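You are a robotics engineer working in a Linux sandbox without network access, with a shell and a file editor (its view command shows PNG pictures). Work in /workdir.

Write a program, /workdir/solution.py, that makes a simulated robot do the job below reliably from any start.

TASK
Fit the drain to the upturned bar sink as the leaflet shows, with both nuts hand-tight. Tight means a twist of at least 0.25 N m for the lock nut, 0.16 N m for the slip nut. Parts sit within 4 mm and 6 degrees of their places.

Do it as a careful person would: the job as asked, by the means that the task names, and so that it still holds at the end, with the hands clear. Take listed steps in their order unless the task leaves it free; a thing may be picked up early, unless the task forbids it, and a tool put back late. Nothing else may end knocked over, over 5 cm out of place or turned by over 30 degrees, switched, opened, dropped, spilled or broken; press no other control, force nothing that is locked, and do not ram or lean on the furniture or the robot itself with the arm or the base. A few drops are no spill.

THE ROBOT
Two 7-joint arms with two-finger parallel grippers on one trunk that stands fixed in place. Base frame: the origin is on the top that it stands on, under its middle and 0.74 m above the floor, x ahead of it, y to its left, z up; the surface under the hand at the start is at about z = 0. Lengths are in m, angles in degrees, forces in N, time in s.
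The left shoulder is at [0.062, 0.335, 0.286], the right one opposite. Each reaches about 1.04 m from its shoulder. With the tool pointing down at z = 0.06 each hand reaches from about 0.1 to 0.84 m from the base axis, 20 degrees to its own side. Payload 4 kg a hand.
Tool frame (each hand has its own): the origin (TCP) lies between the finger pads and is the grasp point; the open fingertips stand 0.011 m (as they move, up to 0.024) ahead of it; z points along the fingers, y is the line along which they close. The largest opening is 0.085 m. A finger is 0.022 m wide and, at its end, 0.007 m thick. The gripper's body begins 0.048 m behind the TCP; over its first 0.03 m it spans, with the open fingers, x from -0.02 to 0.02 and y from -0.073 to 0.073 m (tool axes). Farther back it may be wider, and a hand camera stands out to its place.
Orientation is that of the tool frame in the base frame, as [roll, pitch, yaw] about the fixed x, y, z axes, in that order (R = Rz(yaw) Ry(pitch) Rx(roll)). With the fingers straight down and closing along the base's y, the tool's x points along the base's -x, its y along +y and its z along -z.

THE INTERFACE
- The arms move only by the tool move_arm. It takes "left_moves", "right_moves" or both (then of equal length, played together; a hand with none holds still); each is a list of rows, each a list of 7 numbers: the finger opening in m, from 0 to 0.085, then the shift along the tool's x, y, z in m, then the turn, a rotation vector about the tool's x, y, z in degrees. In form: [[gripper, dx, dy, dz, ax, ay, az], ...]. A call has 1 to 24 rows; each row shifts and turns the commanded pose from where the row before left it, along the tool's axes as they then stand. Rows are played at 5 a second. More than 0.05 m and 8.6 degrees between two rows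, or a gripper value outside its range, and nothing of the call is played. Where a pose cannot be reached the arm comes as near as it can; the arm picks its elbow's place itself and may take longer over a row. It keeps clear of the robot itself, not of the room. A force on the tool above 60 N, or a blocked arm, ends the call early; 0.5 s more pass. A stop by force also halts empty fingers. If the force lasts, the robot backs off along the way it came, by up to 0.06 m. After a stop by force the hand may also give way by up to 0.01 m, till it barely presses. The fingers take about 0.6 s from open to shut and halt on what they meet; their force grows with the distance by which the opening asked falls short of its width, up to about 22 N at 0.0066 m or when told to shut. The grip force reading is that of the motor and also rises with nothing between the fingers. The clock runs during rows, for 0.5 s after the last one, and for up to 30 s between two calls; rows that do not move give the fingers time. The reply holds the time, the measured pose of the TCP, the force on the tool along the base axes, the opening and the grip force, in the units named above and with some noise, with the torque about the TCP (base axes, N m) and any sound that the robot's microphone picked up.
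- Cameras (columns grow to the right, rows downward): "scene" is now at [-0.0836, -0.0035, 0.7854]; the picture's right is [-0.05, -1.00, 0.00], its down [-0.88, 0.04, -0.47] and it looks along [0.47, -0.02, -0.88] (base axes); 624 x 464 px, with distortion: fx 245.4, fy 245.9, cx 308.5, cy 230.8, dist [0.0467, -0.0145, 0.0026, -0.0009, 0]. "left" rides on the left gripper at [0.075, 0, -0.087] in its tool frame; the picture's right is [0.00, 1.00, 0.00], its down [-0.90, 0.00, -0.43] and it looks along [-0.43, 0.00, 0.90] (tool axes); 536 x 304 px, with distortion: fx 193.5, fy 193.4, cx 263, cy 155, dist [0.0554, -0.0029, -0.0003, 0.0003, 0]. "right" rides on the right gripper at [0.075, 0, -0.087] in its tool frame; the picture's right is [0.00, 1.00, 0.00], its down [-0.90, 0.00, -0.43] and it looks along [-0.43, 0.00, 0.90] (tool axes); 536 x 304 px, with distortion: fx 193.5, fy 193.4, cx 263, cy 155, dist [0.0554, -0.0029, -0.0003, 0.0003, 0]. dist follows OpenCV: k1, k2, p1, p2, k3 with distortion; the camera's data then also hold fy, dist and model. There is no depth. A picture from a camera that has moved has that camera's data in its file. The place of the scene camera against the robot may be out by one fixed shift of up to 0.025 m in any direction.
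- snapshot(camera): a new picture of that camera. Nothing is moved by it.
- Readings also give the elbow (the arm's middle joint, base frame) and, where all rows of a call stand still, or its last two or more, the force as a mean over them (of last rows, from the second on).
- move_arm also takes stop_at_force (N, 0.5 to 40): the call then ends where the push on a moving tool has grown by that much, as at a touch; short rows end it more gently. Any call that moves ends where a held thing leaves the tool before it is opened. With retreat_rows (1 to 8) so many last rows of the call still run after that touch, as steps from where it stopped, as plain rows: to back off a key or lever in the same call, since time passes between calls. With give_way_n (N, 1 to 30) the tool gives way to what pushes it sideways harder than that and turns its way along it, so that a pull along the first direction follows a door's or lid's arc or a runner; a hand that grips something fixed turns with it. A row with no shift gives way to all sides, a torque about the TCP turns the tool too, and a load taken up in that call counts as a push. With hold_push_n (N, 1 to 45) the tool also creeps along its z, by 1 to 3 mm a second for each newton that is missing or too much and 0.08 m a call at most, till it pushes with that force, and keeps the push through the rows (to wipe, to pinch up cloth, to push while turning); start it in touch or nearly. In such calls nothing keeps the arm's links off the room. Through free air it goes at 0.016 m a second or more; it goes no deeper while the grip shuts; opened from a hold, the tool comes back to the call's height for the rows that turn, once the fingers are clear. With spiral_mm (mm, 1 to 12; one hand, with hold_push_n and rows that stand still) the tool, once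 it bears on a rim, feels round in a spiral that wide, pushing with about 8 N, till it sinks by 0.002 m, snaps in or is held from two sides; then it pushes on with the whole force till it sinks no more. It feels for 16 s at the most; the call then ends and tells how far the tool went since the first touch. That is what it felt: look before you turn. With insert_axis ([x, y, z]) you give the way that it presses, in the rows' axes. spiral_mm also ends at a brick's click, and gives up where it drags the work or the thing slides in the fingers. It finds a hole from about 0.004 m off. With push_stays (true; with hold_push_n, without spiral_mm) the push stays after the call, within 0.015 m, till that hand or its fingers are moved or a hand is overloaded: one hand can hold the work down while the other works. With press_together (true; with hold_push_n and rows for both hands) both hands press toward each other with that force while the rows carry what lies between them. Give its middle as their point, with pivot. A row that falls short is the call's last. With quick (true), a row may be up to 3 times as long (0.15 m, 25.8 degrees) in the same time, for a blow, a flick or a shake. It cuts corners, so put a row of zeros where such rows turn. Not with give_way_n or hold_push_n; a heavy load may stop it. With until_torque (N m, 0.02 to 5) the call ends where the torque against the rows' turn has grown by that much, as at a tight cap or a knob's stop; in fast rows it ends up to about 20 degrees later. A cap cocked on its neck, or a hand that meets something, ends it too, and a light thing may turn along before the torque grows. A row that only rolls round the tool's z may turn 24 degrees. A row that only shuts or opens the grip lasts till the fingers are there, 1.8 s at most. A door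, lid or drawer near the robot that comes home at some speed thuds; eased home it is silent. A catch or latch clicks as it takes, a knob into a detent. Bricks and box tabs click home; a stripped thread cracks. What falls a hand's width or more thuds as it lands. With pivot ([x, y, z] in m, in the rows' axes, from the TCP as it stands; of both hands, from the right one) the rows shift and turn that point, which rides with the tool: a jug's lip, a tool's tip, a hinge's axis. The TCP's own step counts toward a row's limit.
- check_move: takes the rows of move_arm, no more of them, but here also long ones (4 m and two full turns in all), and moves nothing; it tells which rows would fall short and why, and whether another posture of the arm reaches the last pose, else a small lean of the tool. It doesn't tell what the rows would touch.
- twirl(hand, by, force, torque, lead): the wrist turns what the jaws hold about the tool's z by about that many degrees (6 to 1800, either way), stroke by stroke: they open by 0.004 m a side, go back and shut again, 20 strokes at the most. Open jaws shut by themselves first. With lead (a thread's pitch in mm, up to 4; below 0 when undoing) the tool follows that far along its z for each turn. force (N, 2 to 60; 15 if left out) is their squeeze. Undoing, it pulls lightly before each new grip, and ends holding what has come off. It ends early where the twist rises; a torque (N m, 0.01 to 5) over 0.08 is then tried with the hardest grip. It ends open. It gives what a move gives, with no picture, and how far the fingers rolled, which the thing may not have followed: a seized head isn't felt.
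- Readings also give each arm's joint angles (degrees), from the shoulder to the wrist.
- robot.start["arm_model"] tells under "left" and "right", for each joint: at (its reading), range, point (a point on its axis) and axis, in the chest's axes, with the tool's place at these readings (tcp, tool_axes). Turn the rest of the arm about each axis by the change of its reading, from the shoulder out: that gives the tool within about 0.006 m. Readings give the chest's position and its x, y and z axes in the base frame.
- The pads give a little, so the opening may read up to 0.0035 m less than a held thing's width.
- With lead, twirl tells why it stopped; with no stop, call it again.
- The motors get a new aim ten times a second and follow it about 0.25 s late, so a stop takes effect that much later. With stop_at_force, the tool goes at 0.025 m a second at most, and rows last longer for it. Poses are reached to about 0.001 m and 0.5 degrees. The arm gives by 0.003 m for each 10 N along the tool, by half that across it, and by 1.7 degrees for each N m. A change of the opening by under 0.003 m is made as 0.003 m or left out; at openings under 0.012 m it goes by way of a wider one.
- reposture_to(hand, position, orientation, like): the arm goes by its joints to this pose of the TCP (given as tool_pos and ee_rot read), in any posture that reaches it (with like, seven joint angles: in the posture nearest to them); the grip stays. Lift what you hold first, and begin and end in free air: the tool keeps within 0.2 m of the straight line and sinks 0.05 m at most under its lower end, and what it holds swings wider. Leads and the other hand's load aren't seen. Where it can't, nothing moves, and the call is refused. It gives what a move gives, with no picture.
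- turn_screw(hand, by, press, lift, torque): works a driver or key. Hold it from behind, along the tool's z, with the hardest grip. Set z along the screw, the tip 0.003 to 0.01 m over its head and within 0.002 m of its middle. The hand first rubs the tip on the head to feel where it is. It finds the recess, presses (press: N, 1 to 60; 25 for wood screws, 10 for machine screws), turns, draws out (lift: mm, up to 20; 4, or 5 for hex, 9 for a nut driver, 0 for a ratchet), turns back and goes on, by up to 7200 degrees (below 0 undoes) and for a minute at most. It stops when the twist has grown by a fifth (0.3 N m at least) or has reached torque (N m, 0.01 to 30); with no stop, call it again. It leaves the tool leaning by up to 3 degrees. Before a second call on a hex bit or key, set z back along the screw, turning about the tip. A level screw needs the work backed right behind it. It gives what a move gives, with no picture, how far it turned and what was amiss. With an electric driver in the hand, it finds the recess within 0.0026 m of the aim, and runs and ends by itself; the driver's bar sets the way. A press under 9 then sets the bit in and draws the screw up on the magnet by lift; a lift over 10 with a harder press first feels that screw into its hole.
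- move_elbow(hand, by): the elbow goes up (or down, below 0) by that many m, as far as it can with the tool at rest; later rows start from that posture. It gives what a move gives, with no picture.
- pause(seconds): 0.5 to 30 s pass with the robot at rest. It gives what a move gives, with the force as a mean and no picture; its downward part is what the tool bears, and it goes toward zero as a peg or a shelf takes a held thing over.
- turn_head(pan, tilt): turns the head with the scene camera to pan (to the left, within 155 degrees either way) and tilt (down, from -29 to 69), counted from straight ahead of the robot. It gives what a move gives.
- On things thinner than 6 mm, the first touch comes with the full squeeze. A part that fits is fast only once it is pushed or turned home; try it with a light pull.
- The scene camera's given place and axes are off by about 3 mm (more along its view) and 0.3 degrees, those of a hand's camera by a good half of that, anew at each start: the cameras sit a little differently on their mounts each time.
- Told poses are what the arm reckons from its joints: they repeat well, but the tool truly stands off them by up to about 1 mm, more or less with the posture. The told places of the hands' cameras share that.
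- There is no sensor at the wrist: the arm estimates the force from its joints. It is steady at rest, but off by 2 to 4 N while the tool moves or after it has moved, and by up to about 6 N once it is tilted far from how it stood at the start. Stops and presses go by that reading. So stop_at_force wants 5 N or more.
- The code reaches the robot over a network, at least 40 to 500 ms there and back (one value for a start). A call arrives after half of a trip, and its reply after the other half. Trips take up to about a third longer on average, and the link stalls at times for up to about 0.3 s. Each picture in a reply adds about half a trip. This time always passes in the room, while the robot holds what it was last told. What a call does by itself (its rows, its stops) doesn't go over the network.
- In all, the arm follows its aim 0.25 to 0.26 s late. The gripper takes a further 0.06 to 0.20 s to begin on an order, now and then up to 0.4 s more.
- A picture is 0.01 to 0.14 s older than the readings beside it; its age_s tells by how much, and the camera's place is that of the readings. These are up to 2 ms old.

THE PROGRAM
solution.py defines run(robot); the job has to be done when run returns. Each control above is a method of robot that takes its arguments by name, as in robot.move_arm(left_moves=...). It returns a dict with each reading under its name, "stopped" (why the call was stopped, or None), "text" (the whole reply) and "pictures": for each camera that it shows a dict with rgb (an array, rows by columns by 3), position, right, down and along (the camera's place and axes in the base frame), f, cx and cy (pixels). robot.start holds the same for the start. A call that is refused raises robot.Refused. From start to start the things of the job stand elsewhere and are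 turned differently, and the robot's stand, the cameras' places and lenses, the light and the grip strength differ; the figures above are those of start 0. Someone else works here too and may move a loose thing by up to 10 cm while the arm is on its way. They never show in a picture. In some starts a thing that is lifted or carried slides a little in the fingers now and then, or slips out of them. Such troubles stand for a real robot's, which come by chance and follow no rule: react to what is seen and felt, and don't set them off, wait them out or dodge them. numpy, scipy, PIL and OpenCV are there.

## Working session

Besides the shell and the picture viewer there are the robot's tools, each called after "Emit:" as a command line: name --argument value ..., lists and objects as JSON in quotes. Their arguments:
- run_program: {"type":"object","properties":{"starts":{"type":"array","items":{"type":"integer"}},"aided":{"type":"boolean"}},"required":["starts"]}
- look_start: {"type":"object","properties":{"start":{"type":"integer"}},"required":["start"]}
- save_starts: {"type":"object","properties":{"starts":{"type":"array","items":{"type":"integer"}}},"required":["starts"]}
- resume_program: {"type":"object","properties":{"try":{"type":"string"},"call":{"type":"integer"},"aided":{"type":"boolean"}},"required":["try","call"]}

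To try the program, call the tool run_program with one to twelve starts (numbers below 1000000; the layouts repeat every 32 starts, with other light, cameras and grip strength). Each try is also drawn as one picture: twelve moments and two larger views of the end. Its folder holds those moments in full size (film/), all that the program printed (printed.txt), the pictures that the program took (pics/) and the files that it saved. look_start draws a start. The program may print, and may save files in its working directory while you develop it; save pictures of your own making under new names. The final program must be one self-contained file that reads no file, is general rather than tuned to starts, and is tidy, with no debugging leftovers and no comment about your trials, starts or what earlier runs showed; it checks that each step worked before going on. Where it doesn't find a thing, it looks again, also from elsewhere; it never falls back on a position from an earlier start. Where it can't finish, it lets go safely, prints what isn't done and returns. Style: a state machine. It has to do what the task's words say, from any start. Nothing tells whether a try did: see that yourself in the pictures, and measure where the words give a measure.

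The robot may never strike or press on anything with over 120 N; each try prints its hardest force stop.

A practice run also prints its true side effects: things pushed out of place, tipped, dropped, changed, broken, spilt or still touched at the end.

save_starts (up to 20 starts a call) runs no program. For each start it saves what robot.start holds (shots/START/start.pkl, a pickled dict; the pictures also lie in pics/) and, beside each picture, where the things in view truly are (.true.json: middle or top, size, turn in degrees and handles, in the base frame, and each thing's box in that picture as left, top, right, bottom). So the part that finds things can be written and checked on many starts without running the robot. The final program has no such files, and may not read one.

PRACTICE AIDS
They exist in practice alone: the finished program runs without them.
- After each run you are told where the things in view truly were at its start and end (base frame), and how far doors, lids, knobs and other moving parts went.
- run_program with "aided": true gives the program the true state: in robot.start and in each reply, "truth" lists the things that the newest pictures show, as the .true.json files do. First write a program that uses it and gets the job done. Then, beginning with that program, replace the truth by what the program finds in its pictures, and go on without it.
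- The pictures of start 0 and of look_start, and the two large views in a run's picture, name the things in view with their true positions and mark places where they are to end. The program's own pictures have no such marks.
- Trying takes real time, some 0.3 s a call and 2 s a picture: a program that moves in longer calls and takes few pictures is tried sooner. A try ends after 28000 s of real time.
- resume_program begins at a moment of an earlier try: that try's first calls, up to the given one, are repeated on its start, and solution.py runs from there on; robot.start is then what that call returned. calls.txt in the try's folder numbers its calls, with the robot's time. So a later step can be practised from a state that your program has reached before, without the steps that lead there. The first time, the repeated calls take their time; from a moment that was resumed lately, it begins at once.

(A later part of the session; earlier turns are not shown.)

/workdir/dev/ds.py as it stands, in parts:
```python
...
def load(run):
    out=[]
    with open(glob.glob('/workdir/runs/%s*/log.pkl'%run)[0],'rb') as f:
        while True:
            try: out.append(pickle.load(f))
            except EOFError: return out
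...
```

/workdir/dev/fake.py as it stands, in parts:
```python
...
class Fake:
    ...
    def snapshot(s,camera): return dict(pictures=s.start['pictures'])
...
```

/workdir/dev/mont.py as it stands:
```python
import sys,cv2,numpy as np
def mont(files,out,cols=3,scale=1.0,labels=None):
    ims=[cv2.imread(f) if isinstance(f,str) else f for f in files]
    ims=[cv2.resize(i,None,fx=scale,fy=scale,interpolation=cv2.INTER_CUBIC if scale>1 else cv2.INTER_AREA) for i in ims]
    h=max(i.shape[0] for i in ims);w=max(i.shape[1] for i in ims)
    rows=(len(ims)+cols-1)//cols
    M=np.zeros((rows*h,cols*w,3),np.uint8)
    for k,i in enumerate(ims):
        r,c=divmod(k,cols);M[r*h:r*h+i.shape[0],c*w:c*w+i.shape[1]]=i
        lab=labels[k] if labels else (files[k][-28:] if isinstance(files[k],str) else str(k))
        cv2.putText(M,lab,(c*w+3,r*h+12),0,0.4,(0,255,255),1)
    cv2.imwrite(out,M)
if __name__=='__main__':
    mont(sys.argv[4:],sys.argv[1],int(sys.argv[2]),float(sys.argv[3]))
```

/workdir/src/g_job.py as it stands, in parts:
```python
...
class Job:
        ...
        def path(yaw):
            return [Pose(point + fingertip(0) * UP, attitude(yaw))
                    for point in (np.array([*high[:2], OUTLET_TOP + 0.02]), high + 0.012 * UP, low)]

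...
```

```bash
cd /workdir; sed -n 1,330p src/g_job.py
```

```text
# ---------------------------------------------------------------------------- the job

YAWS = range(0, 360, 15)
LEANS = range(-48, 49, 8)
MOST_SLANT = 36             # of the hand to a part that it puts on
FLAT_LEAN = 55              # of the hand at a ring that lies flat
MOST_STEPS = 60             # states entered for one part before the job is given up
LOCK_TORQUE, SLIP_TORQUE = 0.38, 0.45
STROKE, STROKE_LEAN, STROKE_OPENING = 90, 45, 0.072


def jaw_pose(base, yaw, lean, width, grip, rise=0.0022):
    """The tool pose that closes on the axis of base with the fingertips grip above it.

    Leaning fingertips cross the axis no more than rise above their low corner."""
    R, side, slope = attitude(yaw, lean), (1 if lean >= 0 else -1), np.radians(abs(lean))
    inset = min(PAD_WIDTH / 2 * np.cos(slope), rise / max(np.tan(slope), 1e-6))
    corner = grip * UP - side * inset * heading(yaw)
    return base.carrying(Pose(corner - R @ [-side * PAD_WIDTH / 2, 0, fingertip(width)], R))


def views(target, distance, leans, yaws=YAWS):
    """Tool poses whose camera looks at the target from that distance."""
    attitudes = [attitude(yaw, lean) for lean in leans for yaw in yaws]
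    return [Pose(target - R @ (CAMERA + distance * CAMERA_VIEW), R) for R in attitudes]


def upright(pose):
    return pose.axis[2] > 0.7


def differ(pose, other, shift, tilt):
    return length(pose.p - other.p) > shift or angle_between(pose.axis, other.axis) > tilt


def awkward(part, slant):
    """Whether a part that is held at this slant has to be taken anew before it is put on."""
    return (np.abs(slant) > MOST_SLANT) & (part not in RINGS)


def span(part, pose):
    """What the jaws close on when they take a part as it lies."""
    return part.width if upright(pose) or part is not WASHER else 2 * part.radius


def ring_grasps(room, part, pose, footings):
    """Pinches of a ring's wall, and a cost for each.

    Where it lies on the ground, only the corners of steeply leaning fingers catch its edges."""
    frame, poses, costs = Pose(pose.p, tipped_to(pose.axis)), [], []
    for spoke, cost in zip(SPOKES, footings):
        wall, within = frame.outward(np.outer([WALL, WALL - 0.025], heading(spoke)))
        ground = SINK_TOP if room.beside_sink(within) < 0 else 0.0
        leans = LEANS if wall[2] - ground > 0.012 else [FLAT_LEAN] + [0] * (part is GASKET)
        for side, lean in itertools.product((-90, 90), leans):
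            poses.append(jaw_pose(Pose(wall, frame.R), spoke + side, lean, part.width, 0.0, 0.0008))
            costs.append(cost + 3 * (leans is not LEANS))
    return poses, np.array(costs)


def round_grasps(part, pose):
    """Grasps across a part that stands, stands on its head or lies on its side, and their costs."""
    yaws, leans, grip = YAWS, LEANS, part.grip
    if upright(pose):
        base = Pose(pose.p, tipped_to(pose.axis))
    elif pose.axis[2] < -0.7:
        base = Pose(pose.outward(part.height * UP), tipped_to(-pose.axis))
        leans, grip = (60, 50, 30, 0), 0.03 if part is TAILPIECE else 0.002
    else:
        middle = pose.outward(part.height / 2 * UP)
        base = Pose(middle, np.eye(3))
        yaws, leans, grip = bearing(pose.axis) + np.array([0, 180]), range(-50, 61, 10), -0.012
    rise = 0.0008 if part is WASHER else 0.0022       # its spigot is short
    poses = [jaw_pose(base, yaw, lean, span(part, pose), grip, rise) for yaw in yaws for lean in leans]
    return poses, np.zeros(len(poses))


class Job:
    """The state machine. Each state is a method that gives the next state."""

    def __init__(self, robot):
        self.link = Link(robot)
        self.arms = [Arm(self.link, name) for name in HANDS]
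        self.room = Room([arm.shoulder for arm in self.arms], robot.start["head pan, tilt"][0])
        for arm, other in zip(self.arms, self.arms[::-1]):
            arm.room, arm.other = self.room, other
        self.arm = self.arms[0]     # the arm at work
        self.tight = set()
        self.footings = None        # how well the present ring can be pinched at each of SPOKES
        self.mishaps = []           # part and tool pose of each grasp that came to nothing
        self.ghosts = []            # part and place of each sighting that a closer look belied

    @property
    def undone(self):
        return [part for part in PARTS
                if part not in (self.tight if part in TIGHT_SEAT else self.room.fitted)]

    @property
    def part(self):
        return self.undone[0]

    def run(self):
        state, steps = self.survey, Counter()
        while self.undone and state != self.finish and steps[self.part] < MOST_STEPS:
            steps[self.part] += 1
            try:
                state = state()
            except Setback as setback:
                print(f"Setback: {setback}.")
                state = self.recover
        self.finish()

    # ---- choosing an arm and a pose

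    def choose(self, poses, extra=lambda arm: 0.0, arms=None, margin=ROOMY, **context):
        """Take the arm that suits one of these poses best. Gives its best poses in order."""
        options = []
        for arm in arms or self.arms:
            cost = (arm.burden(poses, margin, alone=True, **context) + extra(arm)
                    + np.array([arm.aim.apart(pose)[1] for pose in poses]) / 300)
            order = [k for k in np.argsort(cost)[:8] if np.isfinite(cost[k])]
            if order:
                options.append((cost[order[0]] + 0.5 * (arm is not self.arm), arm, order))
        if not options:
            raise Setback("neither hand can get to where it is needed")
        _, self.arm, order = min(options, key=rating)
        self.park(self.arm.other, [poses[order[0]].p, poses[order[0]].outward(-WRIST * UP)])
        return [poses[k] for k in order]

    def park(self, arm, places=()):
        """Take an arm out of the way of the sink, and of the other arm's work at these places."""
        places = np.array([self.room.sink.p, *places])
        busy = np.vstack([np.linspace(arm.other.shoulder, place, 6) for place in places])[:, :2]

        def crowding(pose):
            wrist = pose.outward(-WRIST * UP)
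            taken = np.vstack([np.linspace(arm.elbows(wrist), wrist, 4), pose.p])[:, :2]
            return excess(0.42 - length(taken[:, None] - busy).min(axis=1), 0.08).sum()

        poses = [arm.from_polar(around, out, 0.38, 0, 0)
                 for around in range(-135, 136, 15) for out in (0.17, 0.25, 0.33, 0.41)]
        cost = arm.burden(poses, ROOMY, alone=True) + [
            crowding(pose) + length(pose.p - arm.shoulder) + length(pose.p - arm.aim.p) for pose in poses]
        if arm.aim.p[2] < 0.35 or crowding(arm.aim) > cost.min() + 0.3:
            arm.travel([poses[k] for k in np.argsort(cost)[:5]])

    def look(self, target, distance, leans=(25, 10, 0), arms=None, yaws=YAWS):
        """A picture of the target from a hand's camera."""
        goals = self.choose(views(target, distance, leans, yaws), arms=arms, opening=WIDEST)
        if not self.arm.calibrated:
            self.calibrate()
        self.arm.travel(goals, opening=WIDEST)
        picture = self.arm.picture()
        self.room.note(picture)
        return picture

    def calibrate(self):
        """Look at the sink's pads from three sides, to learn how the hand's camera sits."""
        arm, room, seen = self.arm, self.room, []
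        outward = bearing(room.sink.p - arm.shoulder)
        for side in (-80, 0, 80):
            poses = views(room.sink.p, max(0.24, room.stack_top() + 0.03), (25, 12, 0),
                          outward + side + np.array([0, -20, 20]))
            cost = arm.burden(poses, ROOMY, WIDEST)
            if np.isfinite(cost.min()):
                arm.travel([poses[k] for k in np.argsort(cost)[:3]], opening=WIDEST)
                picture = arm.picture()
                room.note(picture)
                if locate_sink(room, picture):
                    outline = pad_outline(room.sink, picture.camera.p, room.stack(), 0.002)
                    seen.append((picture, picture.edges(outline, room.sink, "dark", 1.5)))
        if seen:
            arm.mount = calibrate(room, seen)
        arm.calibrated = True

    def find_sink(self, picture, held=()):
        if not locate_sink(self.room, picture, held):
            raise Setback("the sink does not show under the hand")

    def scene_picture(self, pan=None):
        if pan is not None:
            self.link.call("turn_head", pan=float(np.clip(pan, -100, 100)), tilt=60.0)
            self.room.pan = self.link.readings["head pan, tilt"][0]
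        return Picture(self.link.call("snapshot", camera="scene")["pictures"]["scene"], np.zeros(6))

    def note_waiting(self, picture):
        """Update where the later parts are, as far as a hand's picture shows them."""
        room = self.room
        for part in self.undone[1:]:
            if part in room.fitted:
                continue
            known = room.loose.get(part)
            pose = known and sight(room, picture, part, known.p, 0.04)
            pose = pose or sight(room, picture, part, picture.camera.p, 0.45)
            if pose:
                room.loose[part], room.last_seen[part] = pose, pose.p
            elif known and picture.shows_table(known.outward(part.cloud)):
                del room.loose[part]
        room.note(picture)

    # ---- the states

    def survey(self):
        """Find the sink and the parts, with the arms out of the way."""
        pictures = itertools.chain((self.scene_picture(pan) for pan in (None, 0, -35, 35)),
                                   (arm.picture() for arm in self.arms))
        picture = next((p for p in pictures if locate_sink(self.room, p)), None)
        if picture is None:
            print("The sink is nowhere to be seen.")
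            return self.finish
        self.room.note(picture)
        for arm in sorted(self.arms, key=lambda arm: length(arm.aim.p - arm.shoulder)):
            self.park(arm)
        pictures = (picture, self.scene_picture())
        self.room.note(pictures[1])
        for part in PARTS:
            match, pose = max((best_match(self.room, picture, part) for picture in pictures),
                              key=rating)
            if match > FAR_MATCH:
                self.room.loose[part], self.room.last_seen[part] = pose, pose.p
        return self.find

    def leads(self, part):
        """Places at which to look for a part, the likely ones first."""
        room, shun = self.room, []
        near = room.last_seen.get(part, room.sink.p)
        if part in room.last_seen:
            yield near
            shun.append(near)
        for pan in (None, bearing(near), bearing(near) - 45, bearing(near) + 45):
            for arm in self.arms:
                self.park(arm, [near])
            pose = sight(room, self.scene_picture(pan), part, effort=1 if pan is None else 2, shun=shun)
            if pose:
                yield pose.p
                shun.append(pose.p)
        places = room.cells[6::14, 6::14].reshape(-1, 3)
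        places = places[(room.inside(places) > 0.03) & (room.beside_sink(places) > 0)]
        yield from [room.sink.p, *places[np.argsort(length(places - near))]]

    def search(self, picture, near, reach):
        """Search a hand's picture thoroughly for the present part. Gives match and pose."""
        ghosts = [place for part, place in self.ghosts if part is self.part]
        shun = [place for place in ghosts if sum(length(np.array(ghosts) - place) < 0.02) > 1]
        return best_match(self.room, picture, self.part, near, reach, 3, shun)

    def find(self):
        """Get a close look at the next part."""
        part, room = self.part, self.room
        room.loose.pop(part, None)
        for lead in self.leads(part):
            over_sink = room.beside_sink(lead * [1, 1, 0]) < 0
            target = np.array([*lead[:2], min(lead[2], room.stack_top()) if over_sink else 0.0])
            try:
                picture = self.look(target, 0.29)
            except Setback:
                continue
            if over_sink:
                locate_sink(room, picture)
            self.note_waiting(picture)
            match, pose = self.search(picture, target, 0.22)
            if match > CLOSE_MATCH:
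                self.note_found(picture, pose)
                return self.fetch
        print(f"The {part.name} is nowhere to be seen.")
        if any(ghost is part for ghost, _ in self.ghosts):
            self.ghosts.clear()
            return self.find
        return self.finish

    def note_found(self, picture, pose):
        self.room.loose[self.part], self.room.last_seen[self.part] = pose, pose.p
        if self.part in RINGS and picture.opening > 0.06:
            self.footings = footing(picture, pose)

    def look_again(self, picture, sure, enough):
        """The present part's pose from closer by, or None. A match under sure starts a search."""
        part, before = self.part, self.room.loose[self.part]
        match, pose = fit_resting(self.room, picture, part, before)
        if match < sure:
            better, other = self.search(picture, before.p, 0.15)
            if better > max(match + 0.05, CLOSE_MATCH):
                match, pose = better, other
        if match < enough:
            self.ghosts.append((part, before.p))
            return None
        self.note_found(picture, pose)
        return pose

    def grasps(self, opening):
        """Choose an arm for the present part. Gives grasps after which it reaches the outlet."""
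        part, pose = self.part, self.room.loose[self.part]
        poses, costs = (ring_grasps(self.room, part, pose, self.footings) if part in RINGS
                        else round_grasps(part, pose))
        held = np.array([pose.axis @ grasp.R for grasp in poses])
        slants = np.round(np.degrees(np.arctan2(held[:, 0], -held[:, 2])))
        costs += [sum(6 * np.all(np.less(grasp.apart(failed), (0.03, 25)))
                      for thing, failed in self.mishaps if thing is part) for grasp in poses]
        if upright(pose):
            costs += excess(np.abs(slants), 11 if part in RINGS + (WASHER,) else 18)
            costs += 8 * awkward(part, slants)
        else:
            costs += excess(np.abs(slants) - 45, 15)
        above = self.room.on_outlet(self.room.stack_top() + 0.03)

        def extra(arm):
            def burden(poses):
                return arm.burden(poses, SNUG, opening, part, alone=True)

            onward = {slant: burden([jaw_pose(above, yaw, slant, part.width, part.grip)
                                     for yaw in YAWS]).min() for slant in set(slants)}
            return (costs + burden([backed(grasp, STANDOFF) for grasp in poses]) / 3
                    + [min(onward[slant], 30) * upright(pose) for slant in slants])

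        return self.choose(poses, extra, margin=SNUG, opening=opening, without=part)

    def pick(self):
        """Take the present part, with one look from just behind the grasp and one from there."""
        part, room = self.part, self.room
        pose = room.loose[part]
        opening = 0.032 if part in RINGS else min(span(part, pose) + 0.022, WIDEST)
        goals = [backed(grasp, STANDOFF) for grasp in self.grasps(opening)]
        arm = self.arm
        if not arm.calibrated:
            self.calibrate()
        self.mishaps.append((part, backed(goals[0], -STANDOFF)))
        goal = arm.travel(goals, lambda goal: [backed(goal, -STANDOFF)], opening=WIDEST)
        self.mishaps[-1] = (part, backed(goal, -STANDOFF))
        picture = arm.picture()
        self.note_waiting(picture)
```

```bash
cd /workdir; sed -n 330,640p src/g_job.py
```

```text
        self.note_waiting(picture)
        seen = self.look_again(picture, 0.78, CLOSE_MATCH)
        if seen is None:
            return self.find
        if differ(seen, pose, 0.006, 8):
            self.mishaps.pop()
            return self.pick
        self.reach_round(seen, backed(goal, -STANDOFF).moved(seen.p - pose.p), opening)
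        there = self.look_again(arm.picture(), 0.55, 0.4)
        if there is None or differ(there, seen, 0.005, 12):
            arm.go([goal], step=0.015)
            return self.pick if there else self.find
        arm.grasp(part, seen, span(part, seen))
        self.mishaps.pop()
        del room.loose[part]
        on_drain = room.on_drain(part, seen)
        if not on_drain:
            arm.withdraw()
        elif arm.feel_toward(arm.aim.moved(max(room.stack_top() + 0.015 - seen.p[2], 0.01) * UP), 12):
            arm.release(opening)
            raise Setback(f"the {part.name} does not come off the drain")
        return self.set_aside if awkward(part, arm.slant) or (on_drain and part in PERCHED) else self.place

    def reach_round(self, pose, grasp, opening):
        """Feel the way to a grasp. At a ring the fingertips go on down, past it or to the ground."""
        arm, part = self.arm, self.part
        arm.jaws = opening
        arm.settle(backed(grasp, STANDOFF - 0.02))
        touched = arm.feel_toward(grasp, force=10)
        if touched and length(arm.pose.p - grasp.p) > 0.007:
            arm.go([backed(grasp, STANDOFF)], step=0.015)
            raise Setback(f"the fingers met something on the way to the {part.name}")
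        if part in RINGS:
            if touched or arm.feel_toward(grasp.moved(-0.007 * pose.axis), force=7, step=0.002):
                arm.go([arm.aim.moved(-0.0015 * UP)])
        elif touched:
            arm.rise(0.002)
        else:
            arm.settle(grasp)

    def set_aside(self):
        """Put the part down to take it anew; see meanwhile to what it was to rest on."""
        self.put_down()
        return self.check if self.part in PERCHED else self.find

    def put_down(self):
        """Put the held part on a clear spot of the table, as nearly upright as the hand can."""
        arm, part, poses, costs = self.arm, self.arm.load, [], []
        leans = {np.clip(arm.slant, -most, most) for most in (75, 65, 57, 50, 40, 20)}
        for spot, lean, yaw, gap in itertools.product(
                self.room.clearings(arm.aim.p)[:24:3], leans, range(0, 360, 30), (0.002, 0.012)):
            R = attitude(yaw, lean)
            poses.append(Pose(lying(part, spot, R @ arm.held.axis).p + gap * UP - R @ arm.held.p, R))
            costs.append(abs(arm.slant - lean) / 2 + 100 * gap + 3 * length(spot - arm.aim.p))
        goals = self.choose(poses, lambda arm: np.array(costs), [arm], SNUG)
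        above = arm.travel([goal.moved(0.04 * UP) for goal in goals], lambda goal: [goal.moved(-0.04 * UP)])
        arm.feel_toward(above.moved(-0.041 * UP), force=6)
        self.room.loose[part] = arm.pose.carrying(arm.held)
        self.room.last_seen[part] = self.room.loose[part].p
        arm.release(arm.opening + 0.024)
        arm.go([backed(arm.aim, 0.04).moved(0.06 * UP)], step=0.015)

    def over_outlet(self, yaw, z):
        """The tool pose that holds the part upright on the outlet's axis, its foot at z."""
        R = attitude(yaw, self.arm.slant)
        return Pose(self.room.on_outlet(z).p - R @ self.arm.held.p, R)

    def release_height(self, yaw):
        """How far down the held part can be taken before the hand would meet the drain."""
        part, level = self.part, self.over_outlet(yaw, 0.0)
        if part in RINGS:
            return 0.159 - level.outward(gripper_blocks(part.width)[0])[:, 2].min()
        palm = level.outward([[-0.02, 0, PALM], [0.02, 0, PALM]])[:, 2].min()
        return max(part.seat, self.room.stack_top() + 0.005 - palm)

    def line_up(self, yaw, z):
        """Bring the held part over the outlet, as the hand's camera shows them both."""
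        arm = self.arm
        for _ in range(4):
            picture = arm.picture()
            arm.held = fit_held(picture, self.part, arm.held)
            self.find_sink(picture, [(self.part, arm.pose.carrying(arm.held))])
            goal = self.over_outlet(yaw, z)
            if length((goal.p - arm.pose.p)[:2]) < 0.008 and arm.pose.apart(goal)[1] < 3:
                return
            arm.settle(goal)

    def place(self):
        """Lower the held part onto the outlet and let it go."""
        arm, part = self.arm, self.part
        hover = self.room.stack_top() + 0.025
        goals = self.choose([self.over_outlet(yaw, hover) for yaw in YAWS], arms=[arm], margin=SNUG)
        yaw = arm.travel(goals, lambda goal: [self.over_outlet(goal.yaw, self.release_height(goal.yaw))]).yaw
        for shift in [np.zeros(3), *circle(0.0012, 0, 4), *circle(0.0022, 0, 6)]:
            self.line_up(yaw, hover)
            lowest = self.release_height(yaw)
            arm.settle(self.over_outlet(yaw, hover - 0.016).moved(shift))
            press = 0.004 * (lowest == part.seat)
            arm.feel_toward(self.over_outlet(yaw, lowest - press).moved(shift), force=7, step=0.003)
            if arm.pose.outward(arm.held.p)[2] < lowest + 0.004:
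                self.room.last_seen[part] = self.room.on_outlet(part.seat).p
                arm.release(0.017 if part in RINGS else arm.opening + 0.014)
                self.lift_clear(part.seat + part.height)
                return self.check
            arm.go([self.over_outlet(yaw, hover - 0.01)], step=0.01)
        print(f"The {part.name} does not go on as it is held.")
        return self.set_aside

    def lift_clear(self, top=0.0):
        tips = self.arm.aim.outward(np.vstack(gripper_blocks(self.arm.jaws)[:2]))[:, 2].min()
        self.arm.rise(max(self.room.stack_top(), top) + 0.025 - tips)

    def check(self):
        """See whether the present part sits in its place, and whether the one before still does."""
        part, room = self.part, self.room
        room.loose.pop(part, None)
        room.fitted[part] = part.seat       # so that the hand keeps clear of it
        try:
            picture = self.look(room.on_outlet(part.seat).p, 0.22, (-22, -12))
        finally:
            del room.fitted[part]
        self.find_sink(picture)
        pose = fit_seated(room, picture, part)
        if pose is None:
            match, pose = self.search(picture, room.sink.p, 0.15)
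            pose = pose if match > CLOSE_MATCH else None
        if pose and seated(room, part, pose):
            room.fitted[part] = part.seat
            return self.next_step()
        print(f"The {part.name} is not in its place.")
        if pose:
            self.note_found(picture, pose)
        if part in PERCHED and not (pose and room.on_drain(part, pose)):
            below = PARTS[PARTS.index(part) - 1]
            there = fit_seated(room, picture, below)
            if there is None or not seated(room, below, there):
                del room.fitted[below]
                room.last_seen[below] = room.on_outlet(below.seat).p
                return self.check
        return self.fetch if pose else self.find

    def next_step(self):
        if self.part not in self.room.fitted:
            return self.find
        return self.tighten_lock_nut if self.part is LOCK_NUT else self.tighten_slip_nut

    def fetch(self):
        """Choose how to deal with the present part where it was found."""
        part, pose = self.part, self.room.loose[self.part]
        round_outlet = length((pose.p - self.room.sink.p)[:2]) < 0.021 and pose.p[2] < OUTLET_TOP
        return self.press_ring if part in RINGS and round_outlet else self.pick

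    def press_ring(self):
        """Press the high side of a cocked ring down the outlet's cone, with the fingers shut."""
        part, room = self.part, self.room
        ring = room.loose.pop(part)
        spoke = bearing(-ring.axis)
        high = ring.p + tipped_to(ring.axis) @ ((WALL + 0.007) * heading(spoke))
        low = room.on_outlet(part.seat - 0.002).p + (WALL + 0.007) * heading(spoke)

        def path(yaw):
            return [Pose(point + fingertip(0) * UP, attitude(yaw))
                    for point in (np.array([*high[:2], OUTLET_TOP + 0.02]), high + 0.012 * UP, low)]

        goals = self.choose([path(spoke + side)[0] for side in (0, 180)], margin=SNUG, opening=0.002)
        yaw = self.arm.travel(goals, lambda goal: path(goal.yaw), opening=0.002).yaw
        for pose in path(yaw)[1:]:
            if self.arm.feel_toward(pose, force=12):
                break
        self.lift_clear()
        return self.check

    def run_down(self, rolled):
        """Note that the present nut was turned. Tells whether it may be right down by now."""
        nut, fitted = self.part, self.room.fitted
        fitted[nut] = max(fitted[nut] - PITCH * rolled / 360, TIGHT_SEAT[nut])
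        return fitted[nut] < TIGHT_SEAT[nut] + 0.003

    def tighten_lock_nut(self):
        """Run the lock nut down from above, a turn at a time, till it is tight."""
        room, tight = self.room, TIGHT_SEAT[LOCK_NUT]

        def grip_at(yaw, lift=0.0):
            z = max(room.fitted[LOCK_NUT] + 0.0028, tight + 0.0042)
            return jaw_pose(room.on_outlet(z + lift), yaw, 0, LOCK_NUT.width, 0)

        goals = self.choose([grip_at(yaw, 0.04) for yaw in YAWS], margin=SNUG, opening=0.075,
                            extra=lambda arm: [abs(wrap(yaw - bearing(room.sink.p - arm.shoulder))) / 40
                                               for yaw in YAWS])
        arm = self.arm
        yaw = arm.travel(goals, lambda goal: [grip_at(goal.yaw)], opening=0.075).yaw
        for _ in range(8):
            self.find_sink(arm.picture())
            arm.settle(grip_at(yaw, min(max(arm.pose.p[2] - grip_at(yaw).p[2], 0), 0.02)))
            if arm.feel_toward(grip_at(yaw), force=10):
                raise Setback("the fingers met something on the way to the lock nut")
            rolled, stopped = arm.twirl(360, LOCK_TORQUE)
            if self.run_down(rolled) and stopped:
                self.lift_clear()
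                self.tight.add(LOCK_NUT)
                return self.find
        del room.fitted[LOCK_NUT]
        raise Setback("the lock nut does not come tight")

    def stroke_arc(self, first, lean):
        base = self.room.on_outlet(max(self.room.fitted[SLIP_NUT] - 0.002, TIGHT_SEAT[SLIP_NUT]))
        return [jaw_pose(base, yaw, lean, SLIP_NUT.width, 0.0025)
                for yaw in np.linspace(first, first - STROKE, 13)]

    def tighten_slip_nut(self):
        """Turn the slip nut by strokes from the side, as the tailpiece stands in the way above."""
        arcs = [self.stroke_arc(yaw, lean) for yaw in YAWS for lean in (STROKE_LEAN, -STROKE_LEAN)]

        def ways_in(arms=None):
            return self.choose([backed(arc[0], 0.06) for arc in arcs], arms=arms, margin=SNUG,
                               opening=STROKE_OPENING, extra=lambda arm: [
                                   arm.burden(arc, 0.0, STROKE_OPENING, SLIP_NUT, True).max()
                                   for arc in arcs])

        ways_in()
        arm = self.arm
        self.find_sink(self.look(self.room.sink.p, 0.32, (0, -12, -22), [arm]))
        start = arm.travel(ways_in([arm]), lambda goal: self.stroke_arc(goal.yaw, goal.lean),
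                           opening=STROKE_OPENING)
        arm.settle(backed(self.stroke_arc(start.yaw, start.lean)[0], 0.05))
        if arm.feel_toward(self.stroke_arc(start.yaw, start.lean)[0], force=10):
            raise Setback("the fingers met something on the way to the slip nut")
        stops = 0
        for _ in range(26):
            arc = self.stroke_arc(start.yaw, start.lean)
            arm.settle(arc[0])
            rolled, stopped = arm.stroke(arc, SLIP_NUT.width, SLIP_TORQUE)
            arm.set_jaws(STROKE_OPENING)
            # The torque reading drifts over a long swing, so only a prompt stop counts.
            stops = stops + 1 if self.run_down(rolled) and stopped and rolled < 40 else 0
            if stops == 2:
                arm.go([backed(arm.aim, 0.06)], step=0.015)
                self.tight.add(SLIP_NUT)
                return self.finish
            arm.go([pose for pose in arc[::-1] if wrap(pose.yaw - arm.aim.yaw) > -1] or arc[:1])
        del room.fitted[SLIP_NUT]
        raise Setback("the slip nut does not come tight")

    def free_hand(self):
        """Open the hand a little if it carries nothing, and draw it back from the work."""
        arm = self.arm
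        arm.aim = arm.pose
        if not arm.load:
            arm.set_jaws(max(arm.opening + 0.008, arm.jaws))
        if self.at_drain():
            self.lift_clear()
        elif arm.aim.p[2] < 0.1:
            arm.withdraw()

    def at_drain(self):
        return length((self.arm.aim.p - self.room.sink.p)[:2]) < 0.1

    def recover(self):
        """Free the hand after a setback, and go on from how things stand."""
        part, room = self.part, self.room
        if not room.last_seen:
            return self.survey
        with suppress(Setback):
            self.free_hand()
        if self.arm.load:
            return self.set_aside
        if part in room.fitted and room.fitted[part] < part.seat - 0.001:       # on its thread
            return self.next_step()
        return self.check if self.at_drain() or part in room.fitted else self.find

    def let_go(self):
        """Put down what the hand holds: on a clear spot, or else straight below."""
        arm = self.arm
        with suppress(Setback):
            if arm.load:
                self.put_down()
        if arm.load:
            with suppress(Setback):
                arm.feel_toward(arm.aim.moved(-arm.pose.outward(arm.held.p)[2] * UP), force=6)
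            arm.release(arm.opening + 0.014)
        self.free_hand()

    def finish(self):
        """Take the hands away and say how things stand."""
        if self.room.sink:
            with suppress(Setback):
                self.let_go()
            for arm in self.arms:
                with suppress(Setback):
                    self.park(arm)
        for part in self.undone:
            print(f"Not done: the {part.name} is not {'tight' if part in self.room.fitted else 'fitted'}.")
        if not self.undone:
            print("The drain is fitted and both nuts are tight.")


def run(robot):
    Job(robot).run()
```

```bash
cd /workdir; cat dev/z_dev.py dev/drops.py dev/x3.py dev/ds.py dev/show.sh dev/resume.py dev/ed.py
```

```text
# ======== development harness
import pickle, time, traceback
DEV = dict(truth={}, n=0, job=None, log=[], state='')
_call = Link.call
def call(self, control, **a):
    r = _call(self, control, **a)
    DEV['n'] += 1
    if control == 'snapshot':
        DEV['truth'] = {t['name'].replace('flanged ', ''): t for t in r.get('truth', [])}
    elif control != 'check_move':
        ex = [l for l in r['text'].split('\n') if not l.startswith(('clock','left_','right_','chest','head pan','taken','left joints','right joints'))]
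        if ex: print('     >>', DEV['n'], control, [e[:110] for e in ex])
    elif 'fall short' in r['text']:
        print('     >> check', r['text'][-150:].replace('\n', ' '))
    return r
Link.call = call
_pinit = Picture.__init__
def pinit(self, data, mount, hand=None, opening=None):
    _pinit(self, data, mount, hand, opening)
    job = DEV['job']; self.truth = DEV['truth']
    ok, jpg = cv2.imencode('.png', data['rgb'])
    d = {k: v for k, v in data.items() if k != 'rgb'}
    rec = dict(n=DEV['n'], state=DEV['state'], data=d, png=jpg, mount=mount, hand=None if hand is None else (hand.p, hand.R), opening=opening, truth=self.truth,
               part=job.undone[0].name if job.undone else None, arm=job.arm.name, load=bool(job.arm.load), held=None if job.arm.held is None else (job.arm.held.p, job.arm.held.R),
               sink=None if job.room.sink is None else (job.room.sink.p, job.room.sink.R), fitted={p.name: z for p, z in job.room.fitted.items()})
    with open('log.pkl', 'ab') as f: pickle.dump(rec, f)
Picture.__init__ = pinit
def mm(v): return np.round(np.asarray(v) * 1000, 1).tolist()
def err(part, pose, picture):
    t = picture.truth.get(part.name)
    s = 'at %s tilt %.0f' % (mm(pose.p), angle_between(pose.axis, UP))
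    if t: s += ' err %s (true tilt %s)' % (mm(pose.outward(part.height / 2 * UP) - t['centre']), t['tilt'])
    return s
def hook(name, show):
    f = globals()[name]
    def g(*a, **k):
        r = f(*a, **k); s = show(r, *a, **k)
        if s: print('   ', DEV['n'], name, s)
        return r
    globals()[name] = g
def _sink(r, room, picture, held=()):
    t = picture.truth.get('bar sink')
    return '%s %s yaw %.1f' % (r, mm(room.sink.p[:2]) if room.sink else None, bearing(room.sink.R[:, 0]) if room.sink else 0) + (' err %s' % mm(room.sink.p[:2] - t['centre'][:2]) if t and r else '')
hook('locate_sink', _sink)
hook('calibrate', lambda r, room, v: '%d views %s %s sink %s' % (len(v), mm(r[:3]), np.round(r[3:], 2), mm(room.sink.p[:2])))
def _best(r, room, picture, part, near=None, reach=0, effort=1, shun=()):
    m, pose = r; mine = part is DEV['job'].part
    t = picture.truth.get(part.name)
    good = pose is not None and t and length(pose.outward(part.height / 2 * UP) - t['centre']) < (0.01 if picture.hand is not None else 0.04)
    if not mine and (m < (0.6 if picture.hand is not None else 0.4) or good or not picture.truth): return
    return '%s e%d %.2f %s' % (part.name, effort, m, err(part, pose, picture) if pose else (t and (t['centre'], t['tilt'])))
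hook('best_match', _best)
_again = Job.look_again
def again(self, picture, sure, enough):
    m, p = fit_resting(self.room, picture, self.part, self.room.loose[self.part])
    print('   ', DEV['n'], 'again %.2f' % m, err(self.part, p, picture))
    return _again(self, picture, sure, enough)
Job.look_again = again
def _held(r, picture, part, held):
    pose = picture.hand.carrying(r)
    return 'kept ' + err(part, pose, picture) if r is held else 'SLIDE %s %.1f  %s' % (mm(r.p - held.p), angle_between(r.axis, held.axis), err(part, pose, picture))
hook('fit_held', _held)
def _seat(r, room, picture, part):
    t = picture.truth.get(part.name)
    return '%s %s' % (part.name, r and '%s tilt %.0f' % (mm(r.p - room.on_outlet(part.seat).p), angle_between(r.axis, UP))) + (' true %s %s tilt %s yaw %s' % (t['centre'], t['foot_top_z'], t['tilt'], t['yaw']) if t else '')
hook('fit_seated', _seat)
def method(cls, name, show):
    f = getattr(cls, name)
    def g(self, *a, **k):
        r = f(self, *a, **k); print('   ', DEV['n'], self.name, name, show(self, r, *a, **k)); return r
    setattr(cls, name, g)
method(Arm, 'travel', lambda s, r, *a, **k: '%s yaw %.0f lean %.0f q %s' % (np.round(r.p, 3), wrap(r.yaw), r.lean, np.round(s.reading('joint angles')).astype(int).tolist()))
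method(Arm, 'feel_toward', lambda s, r, goal, *a, **k: '%s left %s F %s' % (r, mm(goal.p - s.pose.p), s.reading('wrist_force')) + (' foot %.4f' % s.pose.outward(s.held.p)[2] if s.load else ''))
method(Arm, 'grasp', lambda s, r, *a: 'opening %.4f force %s held %s slant %.0f' % (s.opening, s.reading('grasp_force'), mm(s.held.p), s.slant))
method(Arm, 'stroke', lambda s, r, *a: '%.0f %s opening %.4f Mz %s F %s q %s' % (r[0], r[1], s.opening, s.reading('moment')[2], s.reading('wrist_force'), np.round(s.joints[4:]).astype(int).tolist()))
def state(name):
    f = getattr(Job, name)
    def g(self):
        DEV['state'] = name
        print('== %s [%s] call %d t=%.0f' % (name, self.undone[0].name if self.undone else '', DEV['n'], self.link.readings['clock']))
        return f(self)
    setattr(Job, name, g)
for n in 'survey find pick set_aside place check fetch press_ring tighten_lock_nut tighten_slip_nut confirm recover finish give_up'.split():
    if hasattr(Job, n): state(n)
def run(robot):
    job = DEV['job'] = Job(robot)
    try:
        if 'dev_main' in globals(): dev_main(job)
        else: job.run()
    except Exception:
        print(traceback.format_exc()[-1500:])
import random
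_c2 = Link.call
def dropcall(self, control, **a):
    job = DEV['job']; arm = job.arm if job else None
    key = arm and arm.name + '_moves'
    if control == 'move_arm' and arm.load and DEV['state'] == 'place' and DROPS.get(arm.load.name, 0) > 0 and key in a and 'stop_at_force' not in a:
        rows = a[key]
        if RNG.random() < len(rows) / 22 or length((arm.pose.p - job.room.sink.p)[:2]) < 0.07:
            k = RNG.randrange(len(rows)); DROPS[arm.load.name] -= 1
            rows = [list(r) for r in rows[:k + 2]]
            for r in rows[k:]: r[0] = min(arm.opening + 0.008, WIDEST)
            _c2(self, control, **{key: rows})
            print('   ## DROP', arm.load.name, 'from', np.round(arm.pose.p, 3)); arm.aim = arm.pose
            return _c2(self, control, **{key: [[0.0] * 7]})
    return _c2(self, control, **a)
Link.call = dropcall
def skip_to(job, part):
    for p in PARTS[:PARTS.index(part)]:
        job.room.fitted[p] = TIGHT_SEAT.get(p, p.seat); job.tight.add(p); job.room.loose.pop(p, None)
RNG = random.Random()
DROPS = {'rubber gasket': 1, 'friction ring': 5}
def dev_main(job):
    RNG.seed(int(1e4 * job.link.readings['left_tool_pos'][0]))
    _n = Job.next_step
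    Job.next_step = lambda s: s.finish if s.part is SHELL else _n(s)
    job.run()
import sys,glob,json,re,os,time,cv2,numpy as np
sys.path.insert(0,'/workdir/dev')
from mont import mont
src=''.join(open(f).read() for f in sorted(glob.glob('/workdir/src/[a-z]_*.py')))
exec(compile(src,'sol','exec'))
A0=np.column_stack([[0,1,0],[-0.9026,0,-0.4307],[-0.4307,0,0.9026]])
NAMES={p.name:p for p in PARTS}; NAMES['flanged tailpiece']=TAILPIECE
def pic(f,opening=0.085,mount=np.zeros(6)):
    d=json.load(open(f.replace('.png','.json'))); d['rgb']=cv2.imread(f)[:,:,::-1].copy()
    hand=None
    if 'scene' not in f:
        R=np.column_stack([d[k] for k in('right','down','along')])@A0.T
        hand=Pose(np.array(d['position'])-R@CAMERA,R)
    p=Picture(d,mount,hand,opening); p.bgr=d['rgb'][:,:,::-1].copy(); p.f=f
    return p
def truth(k):
    T={}
    for c in('scene','left','right'):
        for t in json.load(open('/workdir/shots/%d/pics/000_%s.true.json'%(k%32,c)))['things']: T[t['name']]=t
    return T
def draw(p,items,s=4,half=60,centre=None,mask=True):
    im=cv2.resize(p.bgr,None,fx=s,fy=s,interpolation=cv2.INTER_CUBIC)
    if mask:
        for c in cv2.findContours(cv2.resize((p.cover==0).astype(np.uint8),None,fx=s,fy=s,interpolation=0),cv2.RETR_LIST,cv2.CHAIN_APPROX_NONE)[0]: cv2.polylines(im,[c],True,(255,255,0),1)
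    U=[]
    for o,pose in items:
        uv,n=p.trace(o,pose);U.append(uv)
        for a,b in zip((uv+.5)*s-.5,n):
            cv2.circle(im,tuple(int(v*16) for v in a),14,(0,255,0),-1,cv2.LINE_AA,4)
    if centre is None:
        U=np.vstack(U);centre=(U.min(0)+U.max(0))/2
    if half is None: return im
    return cv2.getRectSubPix(im,(int(2*half*s),int(2*half*s)),tuple(float(v) for v in np.array(centre)*s))
import pickle
def load(run):
    out=[]
    with open(glob.glob('/workdir/runs/%s*/log.pkl'%run)[0],'rb') as f:
        while True:
            try: out.append(pickle.load(f))
            except EOFError: return out
def rpic(r):
    d=dict(r['data']); d['rgb']=cv2.imdecode(r['png'],1)
    p=Picture(d,r['mount'],None if r['hand'] is None else Pose(*r['hand']),r['opening']); p.bgr=d['rgb'][:,:,::-1].copy(); p.truth=r['truth']; p.n=r['n']
    return p
def rroom(r):
    room=Room([np.array([.06,.33,.286]),np.array([.06,-.33,.286])],0); room.sink=Pose(*r['sink']); room.fitted={NAMES[k]:v for k,v in r['fitted'].items()}
    room.bounds=np.array([[1,0,-2.]]); return room
def tpose(r,part):
    t=r['truth'].get(part.name)
    return t and Pose(np.array(t['centre'])-part.height/2*UP,np.eye(3))
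def crop(p,point,half=50,s=4):
    return draw(p,[],s,half,p.pixels(np.array(point)),False)

def checked(run,r):
    if r['state'] not in('check','confirm') or r['hand'] is None: return None
    if int(run[:3])>=23 and r['state']=='check' and r['fitted']: return NAMES[list(r['fitted'])[-1]]
    return r['part'] and NAMES[r['part']]
RUNS=sorted(os.path.basename(os.path.dirname(f)) for f in glob.glob('/workdir/runs/*/log.pkl'))
#!/bin/bash
# show.sh run [from-line-pattern]
grep -v -E "\['stops so far[^']*'\]" /workdir/runs/$1*/printed.txt | sed -e "s/'stops so far[^']*', //" | awk '/>> check/{c++; if(c>2) next} !/>> check/{c=0} {print}' | cut -c1-${W:-170}
_J = Job.__init__
def _jinit(self, robot):
    if 'arm_model' not in robot.start:
        s = pickle.load(open('/workdir/shots/%d/start.pkl' % LAYOUT, 'rb'))
        for k in ('arm_model', 'head pan, tilt', 'chest position'): robot.start.setdefault(k, s[k])
    _J(self, robot)
Job.__init__ = _jinit
def sub(f,old,new,count=1):
    f='/workdir/src/'+f; s=open(f).read(); assert old in s,(f,old); open(f,'w').write(s.replace(old,new,count))
def between(f,a,b,new):
    f='/workdir/src/'+f; s=open(f).read(); i=s.index(a); j=s.index(b,i) if b else len(s); open(f,'w').write(s[:i]+new+s[j:])
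```

```bash
cd /workdir; W=200 dev/show.sh 032_start11 | awk '/DROP friction/{f=1} f' | head -120
```

```text
   ## DROP friction ring from [ 0.407 -0.014  0.317]
Setback: the friction ring slipped out of the jaws.
== recover [friction ring] call 129 t=182
== check [friction ring] call 131 t=184
    134 right travel [0.349 0.012 0.235] yaw 105 lean -12 q [49, 28, -10, 84, 14, 76, 42]
    135 locate_sink True [360.6, -29.2] yaw 89.7 err [0.6, 0.8]
    135 fit_seated friction ring None true [0.371, -0.001, 0.166] [0.111, 0.221] tilt 47 yaw -67.0
    135 best_match friction ring e3 0.94 at [371.4, -1.2, 164.7] tilt 46 err [0.7, 0.5, -0.6] (true tilt 47)
The friction ring is not in its place.
== fetch [friction ring] call 135 t=186
== pick [friction ring] call 135 t=186
    138 right travel [0.361 0.026 0.272] yaw 92 lean -11 q [40, 41, -12, 58, -1, 103, 44]
    139 again 0.98 at [370.8, -1.2, 164.7] tilt 46 err [0.0, 0.5, -0.6] (true tilt 47)
    141 right feel_toward False left [-0.8, -0.1, 0.0] F [0.0, 1.7, 1.3]
    142 right feel_toward False left [-0.6, -0.4, 0.4] F [1.4, 3.0, 1.6]
    143 again 0.96 at [370.9, -1.4, 164.7] tilt 46 err [0.2, 0.3, -0.6] (true tilt 47)
    144 right grasp opening 0.0112 force 24.1 held [-6.7, 48.5, 19.1] slant 32
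    145 right feel_toward False left [-0.1, -0.1, 0.1] F [2.0, 2.5, 0.7] foot 0.2077
== place [friction ring] call 145 t=202
   ## DROP friction ring from [ 0.369 -0.029  0.293]
Setback: the friction ring slipped out of the jaws.
== recover [friction ring] call 148 t=206
== check [friction ring] call 150 t=208
    153 right travel [0.361 0.013 0.235] yaw 90 lean -12 q [47, 31, -10, 80, 12, 80, 30]
    154 locate_sink True [360.5, -29.3] yaw 89.7 err [0.5, 0.7]
    154 fit_seated friction ring None true [0.496, -0.041, 0.052] [-0.004, 0.107] tilt 73 yaw -91.0
    154 best_match friction ring e3 0.00 ([0.496, -0.041, 0.052], 73)
The friction ring is not in its place.
== find [friction ring] call 154 t=210
    157 right travel [0.418 0.021 0.368] yaw 90 lean 0 q [39, 27, -10, 60, 5, 93, 43]
    158 locate_sink True [360.1, -28.7] yaw 89.8 err [0.1, 1.3]
    158 best_match friction ring e3 0.00 ([0.496, -0.041, 0.052], 73)
    163 right travel [ 0.277 -0.455  0.38 ] yaw -30 lean 0 q [-25, -9, 4, 101, 1, 88, -1]
    164 best_match friction ring e1 0.00 ([0.496, -0.041, 0.052], 73)
    166 best_match friction ring e2 0.00 ([0.496, -0.041, 0.052], 73)
    168 best_match friction ring e2 0.00 ([0.496, -0.041, 0.052], 73)
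    170 best_match friction ring e2 0.00 ([0.496, -0.041, 0.052], 73)
    175 right travel [ 0.403 -0.054  0.302] yaw -30 lean 0 q [33, 19, -7, 85, 2, 77, -71]
    176 locate_sink True [360.3, -29.0] yaw 89.7 err [0.3, 1.0]
    176 best_match friction ring e3 0.00 ([0.496, -0.041, 0.052], 73)
    179 right travel [0.422 0.132 0.179] yaw -15 lean 25 q [64, 40, -2, 78, 30, 61, -94]
    180 best_match friction ring e3 0.00 ([0.496, -0.041, 0.052], 73)
    184 right travel [ 0.425 -0.211  0.179] yaw -30 lean 25 q [44, 14, 9, 124, 36, 36, -93]
    185 best_match friction ring e3 0.00 ([0.496, -0.041, 0.052], 73)
    188 right travel [ 0.6   -0.036  0.179] yaw -30 lean 25 q [42, 41, 5, 76, 24, 56, -81]
    189 best_match friction ring e3 0.00 ([0.496, -0.041, 0.052], 73)
    192 left travel [0.346 0.495 0.38 ] yaw 30 lean 0 q [-36, 2, -6, 91, 0, 87, 0]
    195 right travel [0.293 0.12  0.181] yaw -15 lean 10 q [64, 33, -8, 87, 16, 60, -93]
    196 best_match friction ring e3 0.00 ([0.496, -0.041, 0.052], 73)
    200 right travel [ 0.323 -0.238  0.175] yaw -15 lean 0 q [20, 7, 1, 127, 0, 46, -34]
    201 best_match friction ring e3 0.00 ([0.496, -0.041, 0.052], 73)
    205 right travel [ 0.277 -0.455  0.38 ] yaw -30 lean 0 q [-27, -9, 2, 101, 0, 88, 0]
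    210 left travel [0.625 0.075 0.175] yaw -90 lean 0 q [18, 50, -16, 56, 12, 76, 59]
    211 best_match friction ring e3 0.00 ([0.496, -0.041, 0.052], 73)
    214 left travel [ 0.605 -0.205  0.179] yaw -45 lean 25 q [42, 52, -4, 54, 4, 49, -1]
    215 best_match friction ring e3 0.00 None
    218 right travel [ 0.35 -0.62  0.38] yaw -45 lean 0 q [-36, 13, 12, 78, -3, 89, 3]
    222 left travel [ 0.113 -0.063  0.181] yaw -45 lean 10 q [86, 16, -1, 114, 11, 43, -50]
    223 best_match friction ring e3 0.00 None
    229 left travel [0.43  0.32  0.179] yaw -45 lean 25 q [-17, 12, -1, 128, -40, 35, 94]
    230 best_match friction ring e3 0.00 None
    235 left travel [0.135 0.09  0.175] yaw -45 lean 0 q [68, 4, -5, 131, 1, 45, -28]
    236 best_match friction ring e3 0.00 None
    239 left travel [0.31  0.265 0.175] yaw -45 lean 0 q [31, 4, 18, 130, -2, 45, 33]
    240 best_match friction ring e3 0.00 None
    244 left travel [0.301 0.395 0.38 ] yaw 15 lean 0 q [-11, -9, 4, 101, 1, 88, -1]
    247 right travel [ 0.485 -0.435  0.175] yaw -45 lean 0 q [-11, 25, 5, 100, -2, 55, -29]
    248 best_match friction ring e3 0.00 None
    251 right travel [ 0.35 -0.62  0.38] yaw -45 lean 0 q [-35, 13, 13, 79, -3, 89, 3]
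    256 left travel [ 0.15  -0.225  0.175] yaw 0 lean 0 q [76, 41, -8, 72, 6, 67, -84]
    257 best_match friction ring e3 0.00 None
     >> 260 move_arm ['stopped in row 11 (left hand): the force on the tool passed its limit at 85 N (the readings are from after the']
    265 right travel [ 0.145 -0.649  0.38 ] yaw -75 lean 0 q [-73, 2, 2, 91, 0, 87, 0]
    269 left travel [ 0.261 -0.375  0.179] yaw -60 lean 25 q [74, 48, -7, 62, 17, 47, -26]
    270 best_match friction ring e3 0.00 None
    274 left travel [0.301 0.395 0.38 ] yaw 15 lean 0 q [4, -9, 15, 101, 3, 88, -4]
    280 right travel [ 0.611 -0.375  0.179] yaw -60 lean 25 q [4, 34, -7, 91, 35, 52, -90]
    281 best_match slip nut e1 0.85 at [390.7, -439.6, -1.2] tilt 10 err [15.2, -191.8, -1.9] (true tilt 0)
    281 best_match friction ring e3 0.00 None
    284 right travel [ 0.277 -0.455  0.38 ] yaw -30 lean 0 q [-41, -9, -9, 101, -1, 88, 3]
    287 left travel [0.422 0.482 0.179] yaw -15 lean 25 q [-27, 13, 13, 126, -43, 35, 90]
    288 best_match friction ring e3 0.00 None
    291 left travel [0.293 0.47  0.181] yaw -15 lean 10 q [-22, 2, 20, 133, -13, 41, 66]
    292 best_match friction ring e3 0.00 None
    295 left travel [0.277 0.455 0.38 ] yaw 30 lean 0 q [-20, -9, 8, 101, 2, 88, -2]
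    298 right travel [ 0.493 -0.6    0.175] yaw -30 lean 0 q [-37, 34, -9, 84, 6, 62, -2]
    299 best_match friction ring e3 0.00 ([0.496, -0.041, 0.052], 73)
    302 right travel [ 0.318 -0.6    0.175] yaw -30 lean 0 q [-52, 19, -8, 111, 3, 50, 13]
    303 best_match friction ring e3 0.00 None
    306 right travel [ 0.6   -0.618  0.175] yaw -120 lean 0 q [-22, 48, 14, 59, -11, 75, -86]
    307 best_match friction ring e3 0.00 None
    311 right travel [ 0.277 -0.455  0.38 ] yaw -30 lean 0 q [-27, -9, 2, 101, 0, 88, 0]
    315 left travel [0.148 0.488 0.175] yaw 15 lean 0 q [-51, -6, 9, 140, 1, 46, 45]
    316 best_match friction ring e3 0.00 None
    319 left travel [0.277 0.455 0.38 ] yaw 30 lean 0 q [-46, -9, -13, 101, -2, 88, 3]
    323 right travel [ 0.143 -0.6    0.175] yaw -30 lean 0 q [-71, 8, 3, 126, -1, 46, 44]
    324 best_match friction ring e3 0.00 None
    329 right travel [ 0.475 -0.707  0.175] yaw 60 lean 0 q [-48, 41, -10, 73, 7, 67, 97]
    330 best_match friction ring e3 0.00 None
    335 right travel [ 0.3   -0.707  0.175] yaw 60 lean 0 q [-62, 27, -6, 98, 3, 55, 114]
    336 best_match friction ring e3 0.00 None
    341 right travel [ 0.625 -0.722  0.179] yaw -90 lean 25 q [-16, 51, 21, 58, 6, 61, -64]
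    342 best_match friction ring e3 0.00 None
The friction ring is nowhere to be seen.
== finish [friction ring] call 342 t=610
    347 right travel [ 0.237 -0.507  0.38 ] yaw -45 lean 0 q [-29, -10, 13, 102, 2, 87, -3]
Not done: the friction ring is not fitted.
Not done: the lock shell is not fitted.
Not done: the lock nut is not fitted.
Not done: the tailpiece washer is not fitted.
Not done: the tailpiece is not fitted.
Not done: the slip nut is not fitted.
```

```bash
cd /workdir; ls runs/032_start11 runs/032_start11/film; sed -n 252,266p runs/032_start11/calls.txt | cut -c1-260; grep -n "260 move_arm" runs/032_start11/printed.txt; python3 - <<'E'
import sys; sys.path.insert(0,'dev')
from ds import *
L=load('032_start11')
for r in L:
    if 250<r['n']<275: print(r['n'], r['state'], r['hand'] and np.round(r['hand'][0],3))
print({k:(v['centre'],v.get('size')) for k,v in L[0]['truth'].items()})
E
```

```text
runs/032_start11:
calls.txt
film
film.png
log.pkl
pics
printed.txt
solution.py

runs/032_start11/film:
00_0s.png
01_23s.png
02_50s.png
03_91s.png
04_127s.png
05_165s.png
06_227s.png
07_252s.png
08_350s.png
09_489s.png
10_550s.png
11_622s.png
252 418.5 s check_move
253 423.0 s move_arm
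254 424.6 s reposture_to
255 427.1 s move_arm
256 427.9 s move_arm
257 427.9 s snapshot
258 433.5 s check_move
259 438.4 s move_arm
260 441.9 s move_arm
261 442.1 s check_move
262 445.2 s move_arm
263 447.9 s reposture_to
264 448.7 s move_arm
265 449.4 s move_arm
266 449.5 s check_move
146:     >> 260 move_arm ['stops so far: 1, the hardest at 85 N', 'stopped in row 11 (left hand): the force on the tool passed its limit at 85 N (the readings are from after the']
257 find [ 0.15  -0.224  0.176]
270 find [ 0.26  -0.376  0.18 ]
{'rubber gasket': ([0.26, 0.39, 0.02], [0.108, 0.108, 0.003]), 'friction ring': ([0.316, 0.266, 0.019], [0.108, 0.108, 0.002]), 'lock shell': ([0.218, -0.338, 0.021], [0.107, 0.107, 0.042]), 'tailpiece washer': ([0.385, -0.449, 0.006], [0.044, 0.044, 0.012]), 'tailpiece': ([0.481, -0.332, 0.038], [0.044, 0.044, 0.076]), 'lock nut': ([0.559, -0.237, 0.005], [0.058, 0.058, 0.009]), 'slip nut': ([0.375, -0.249, 0.008], [0.058, 0.058, 0.015]), 'bar sink': ([0.36, -0.03, 0.097], [0.3, 0.3, 0.193])}
```

```bash
cd /workdir; cat > solution.py <<'E'
def run(robot):
    print(robot.start["text"])
    for c in ("scene","left"):
        robot.snapshot(camera=c)
E
```

```text
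(no output)
```

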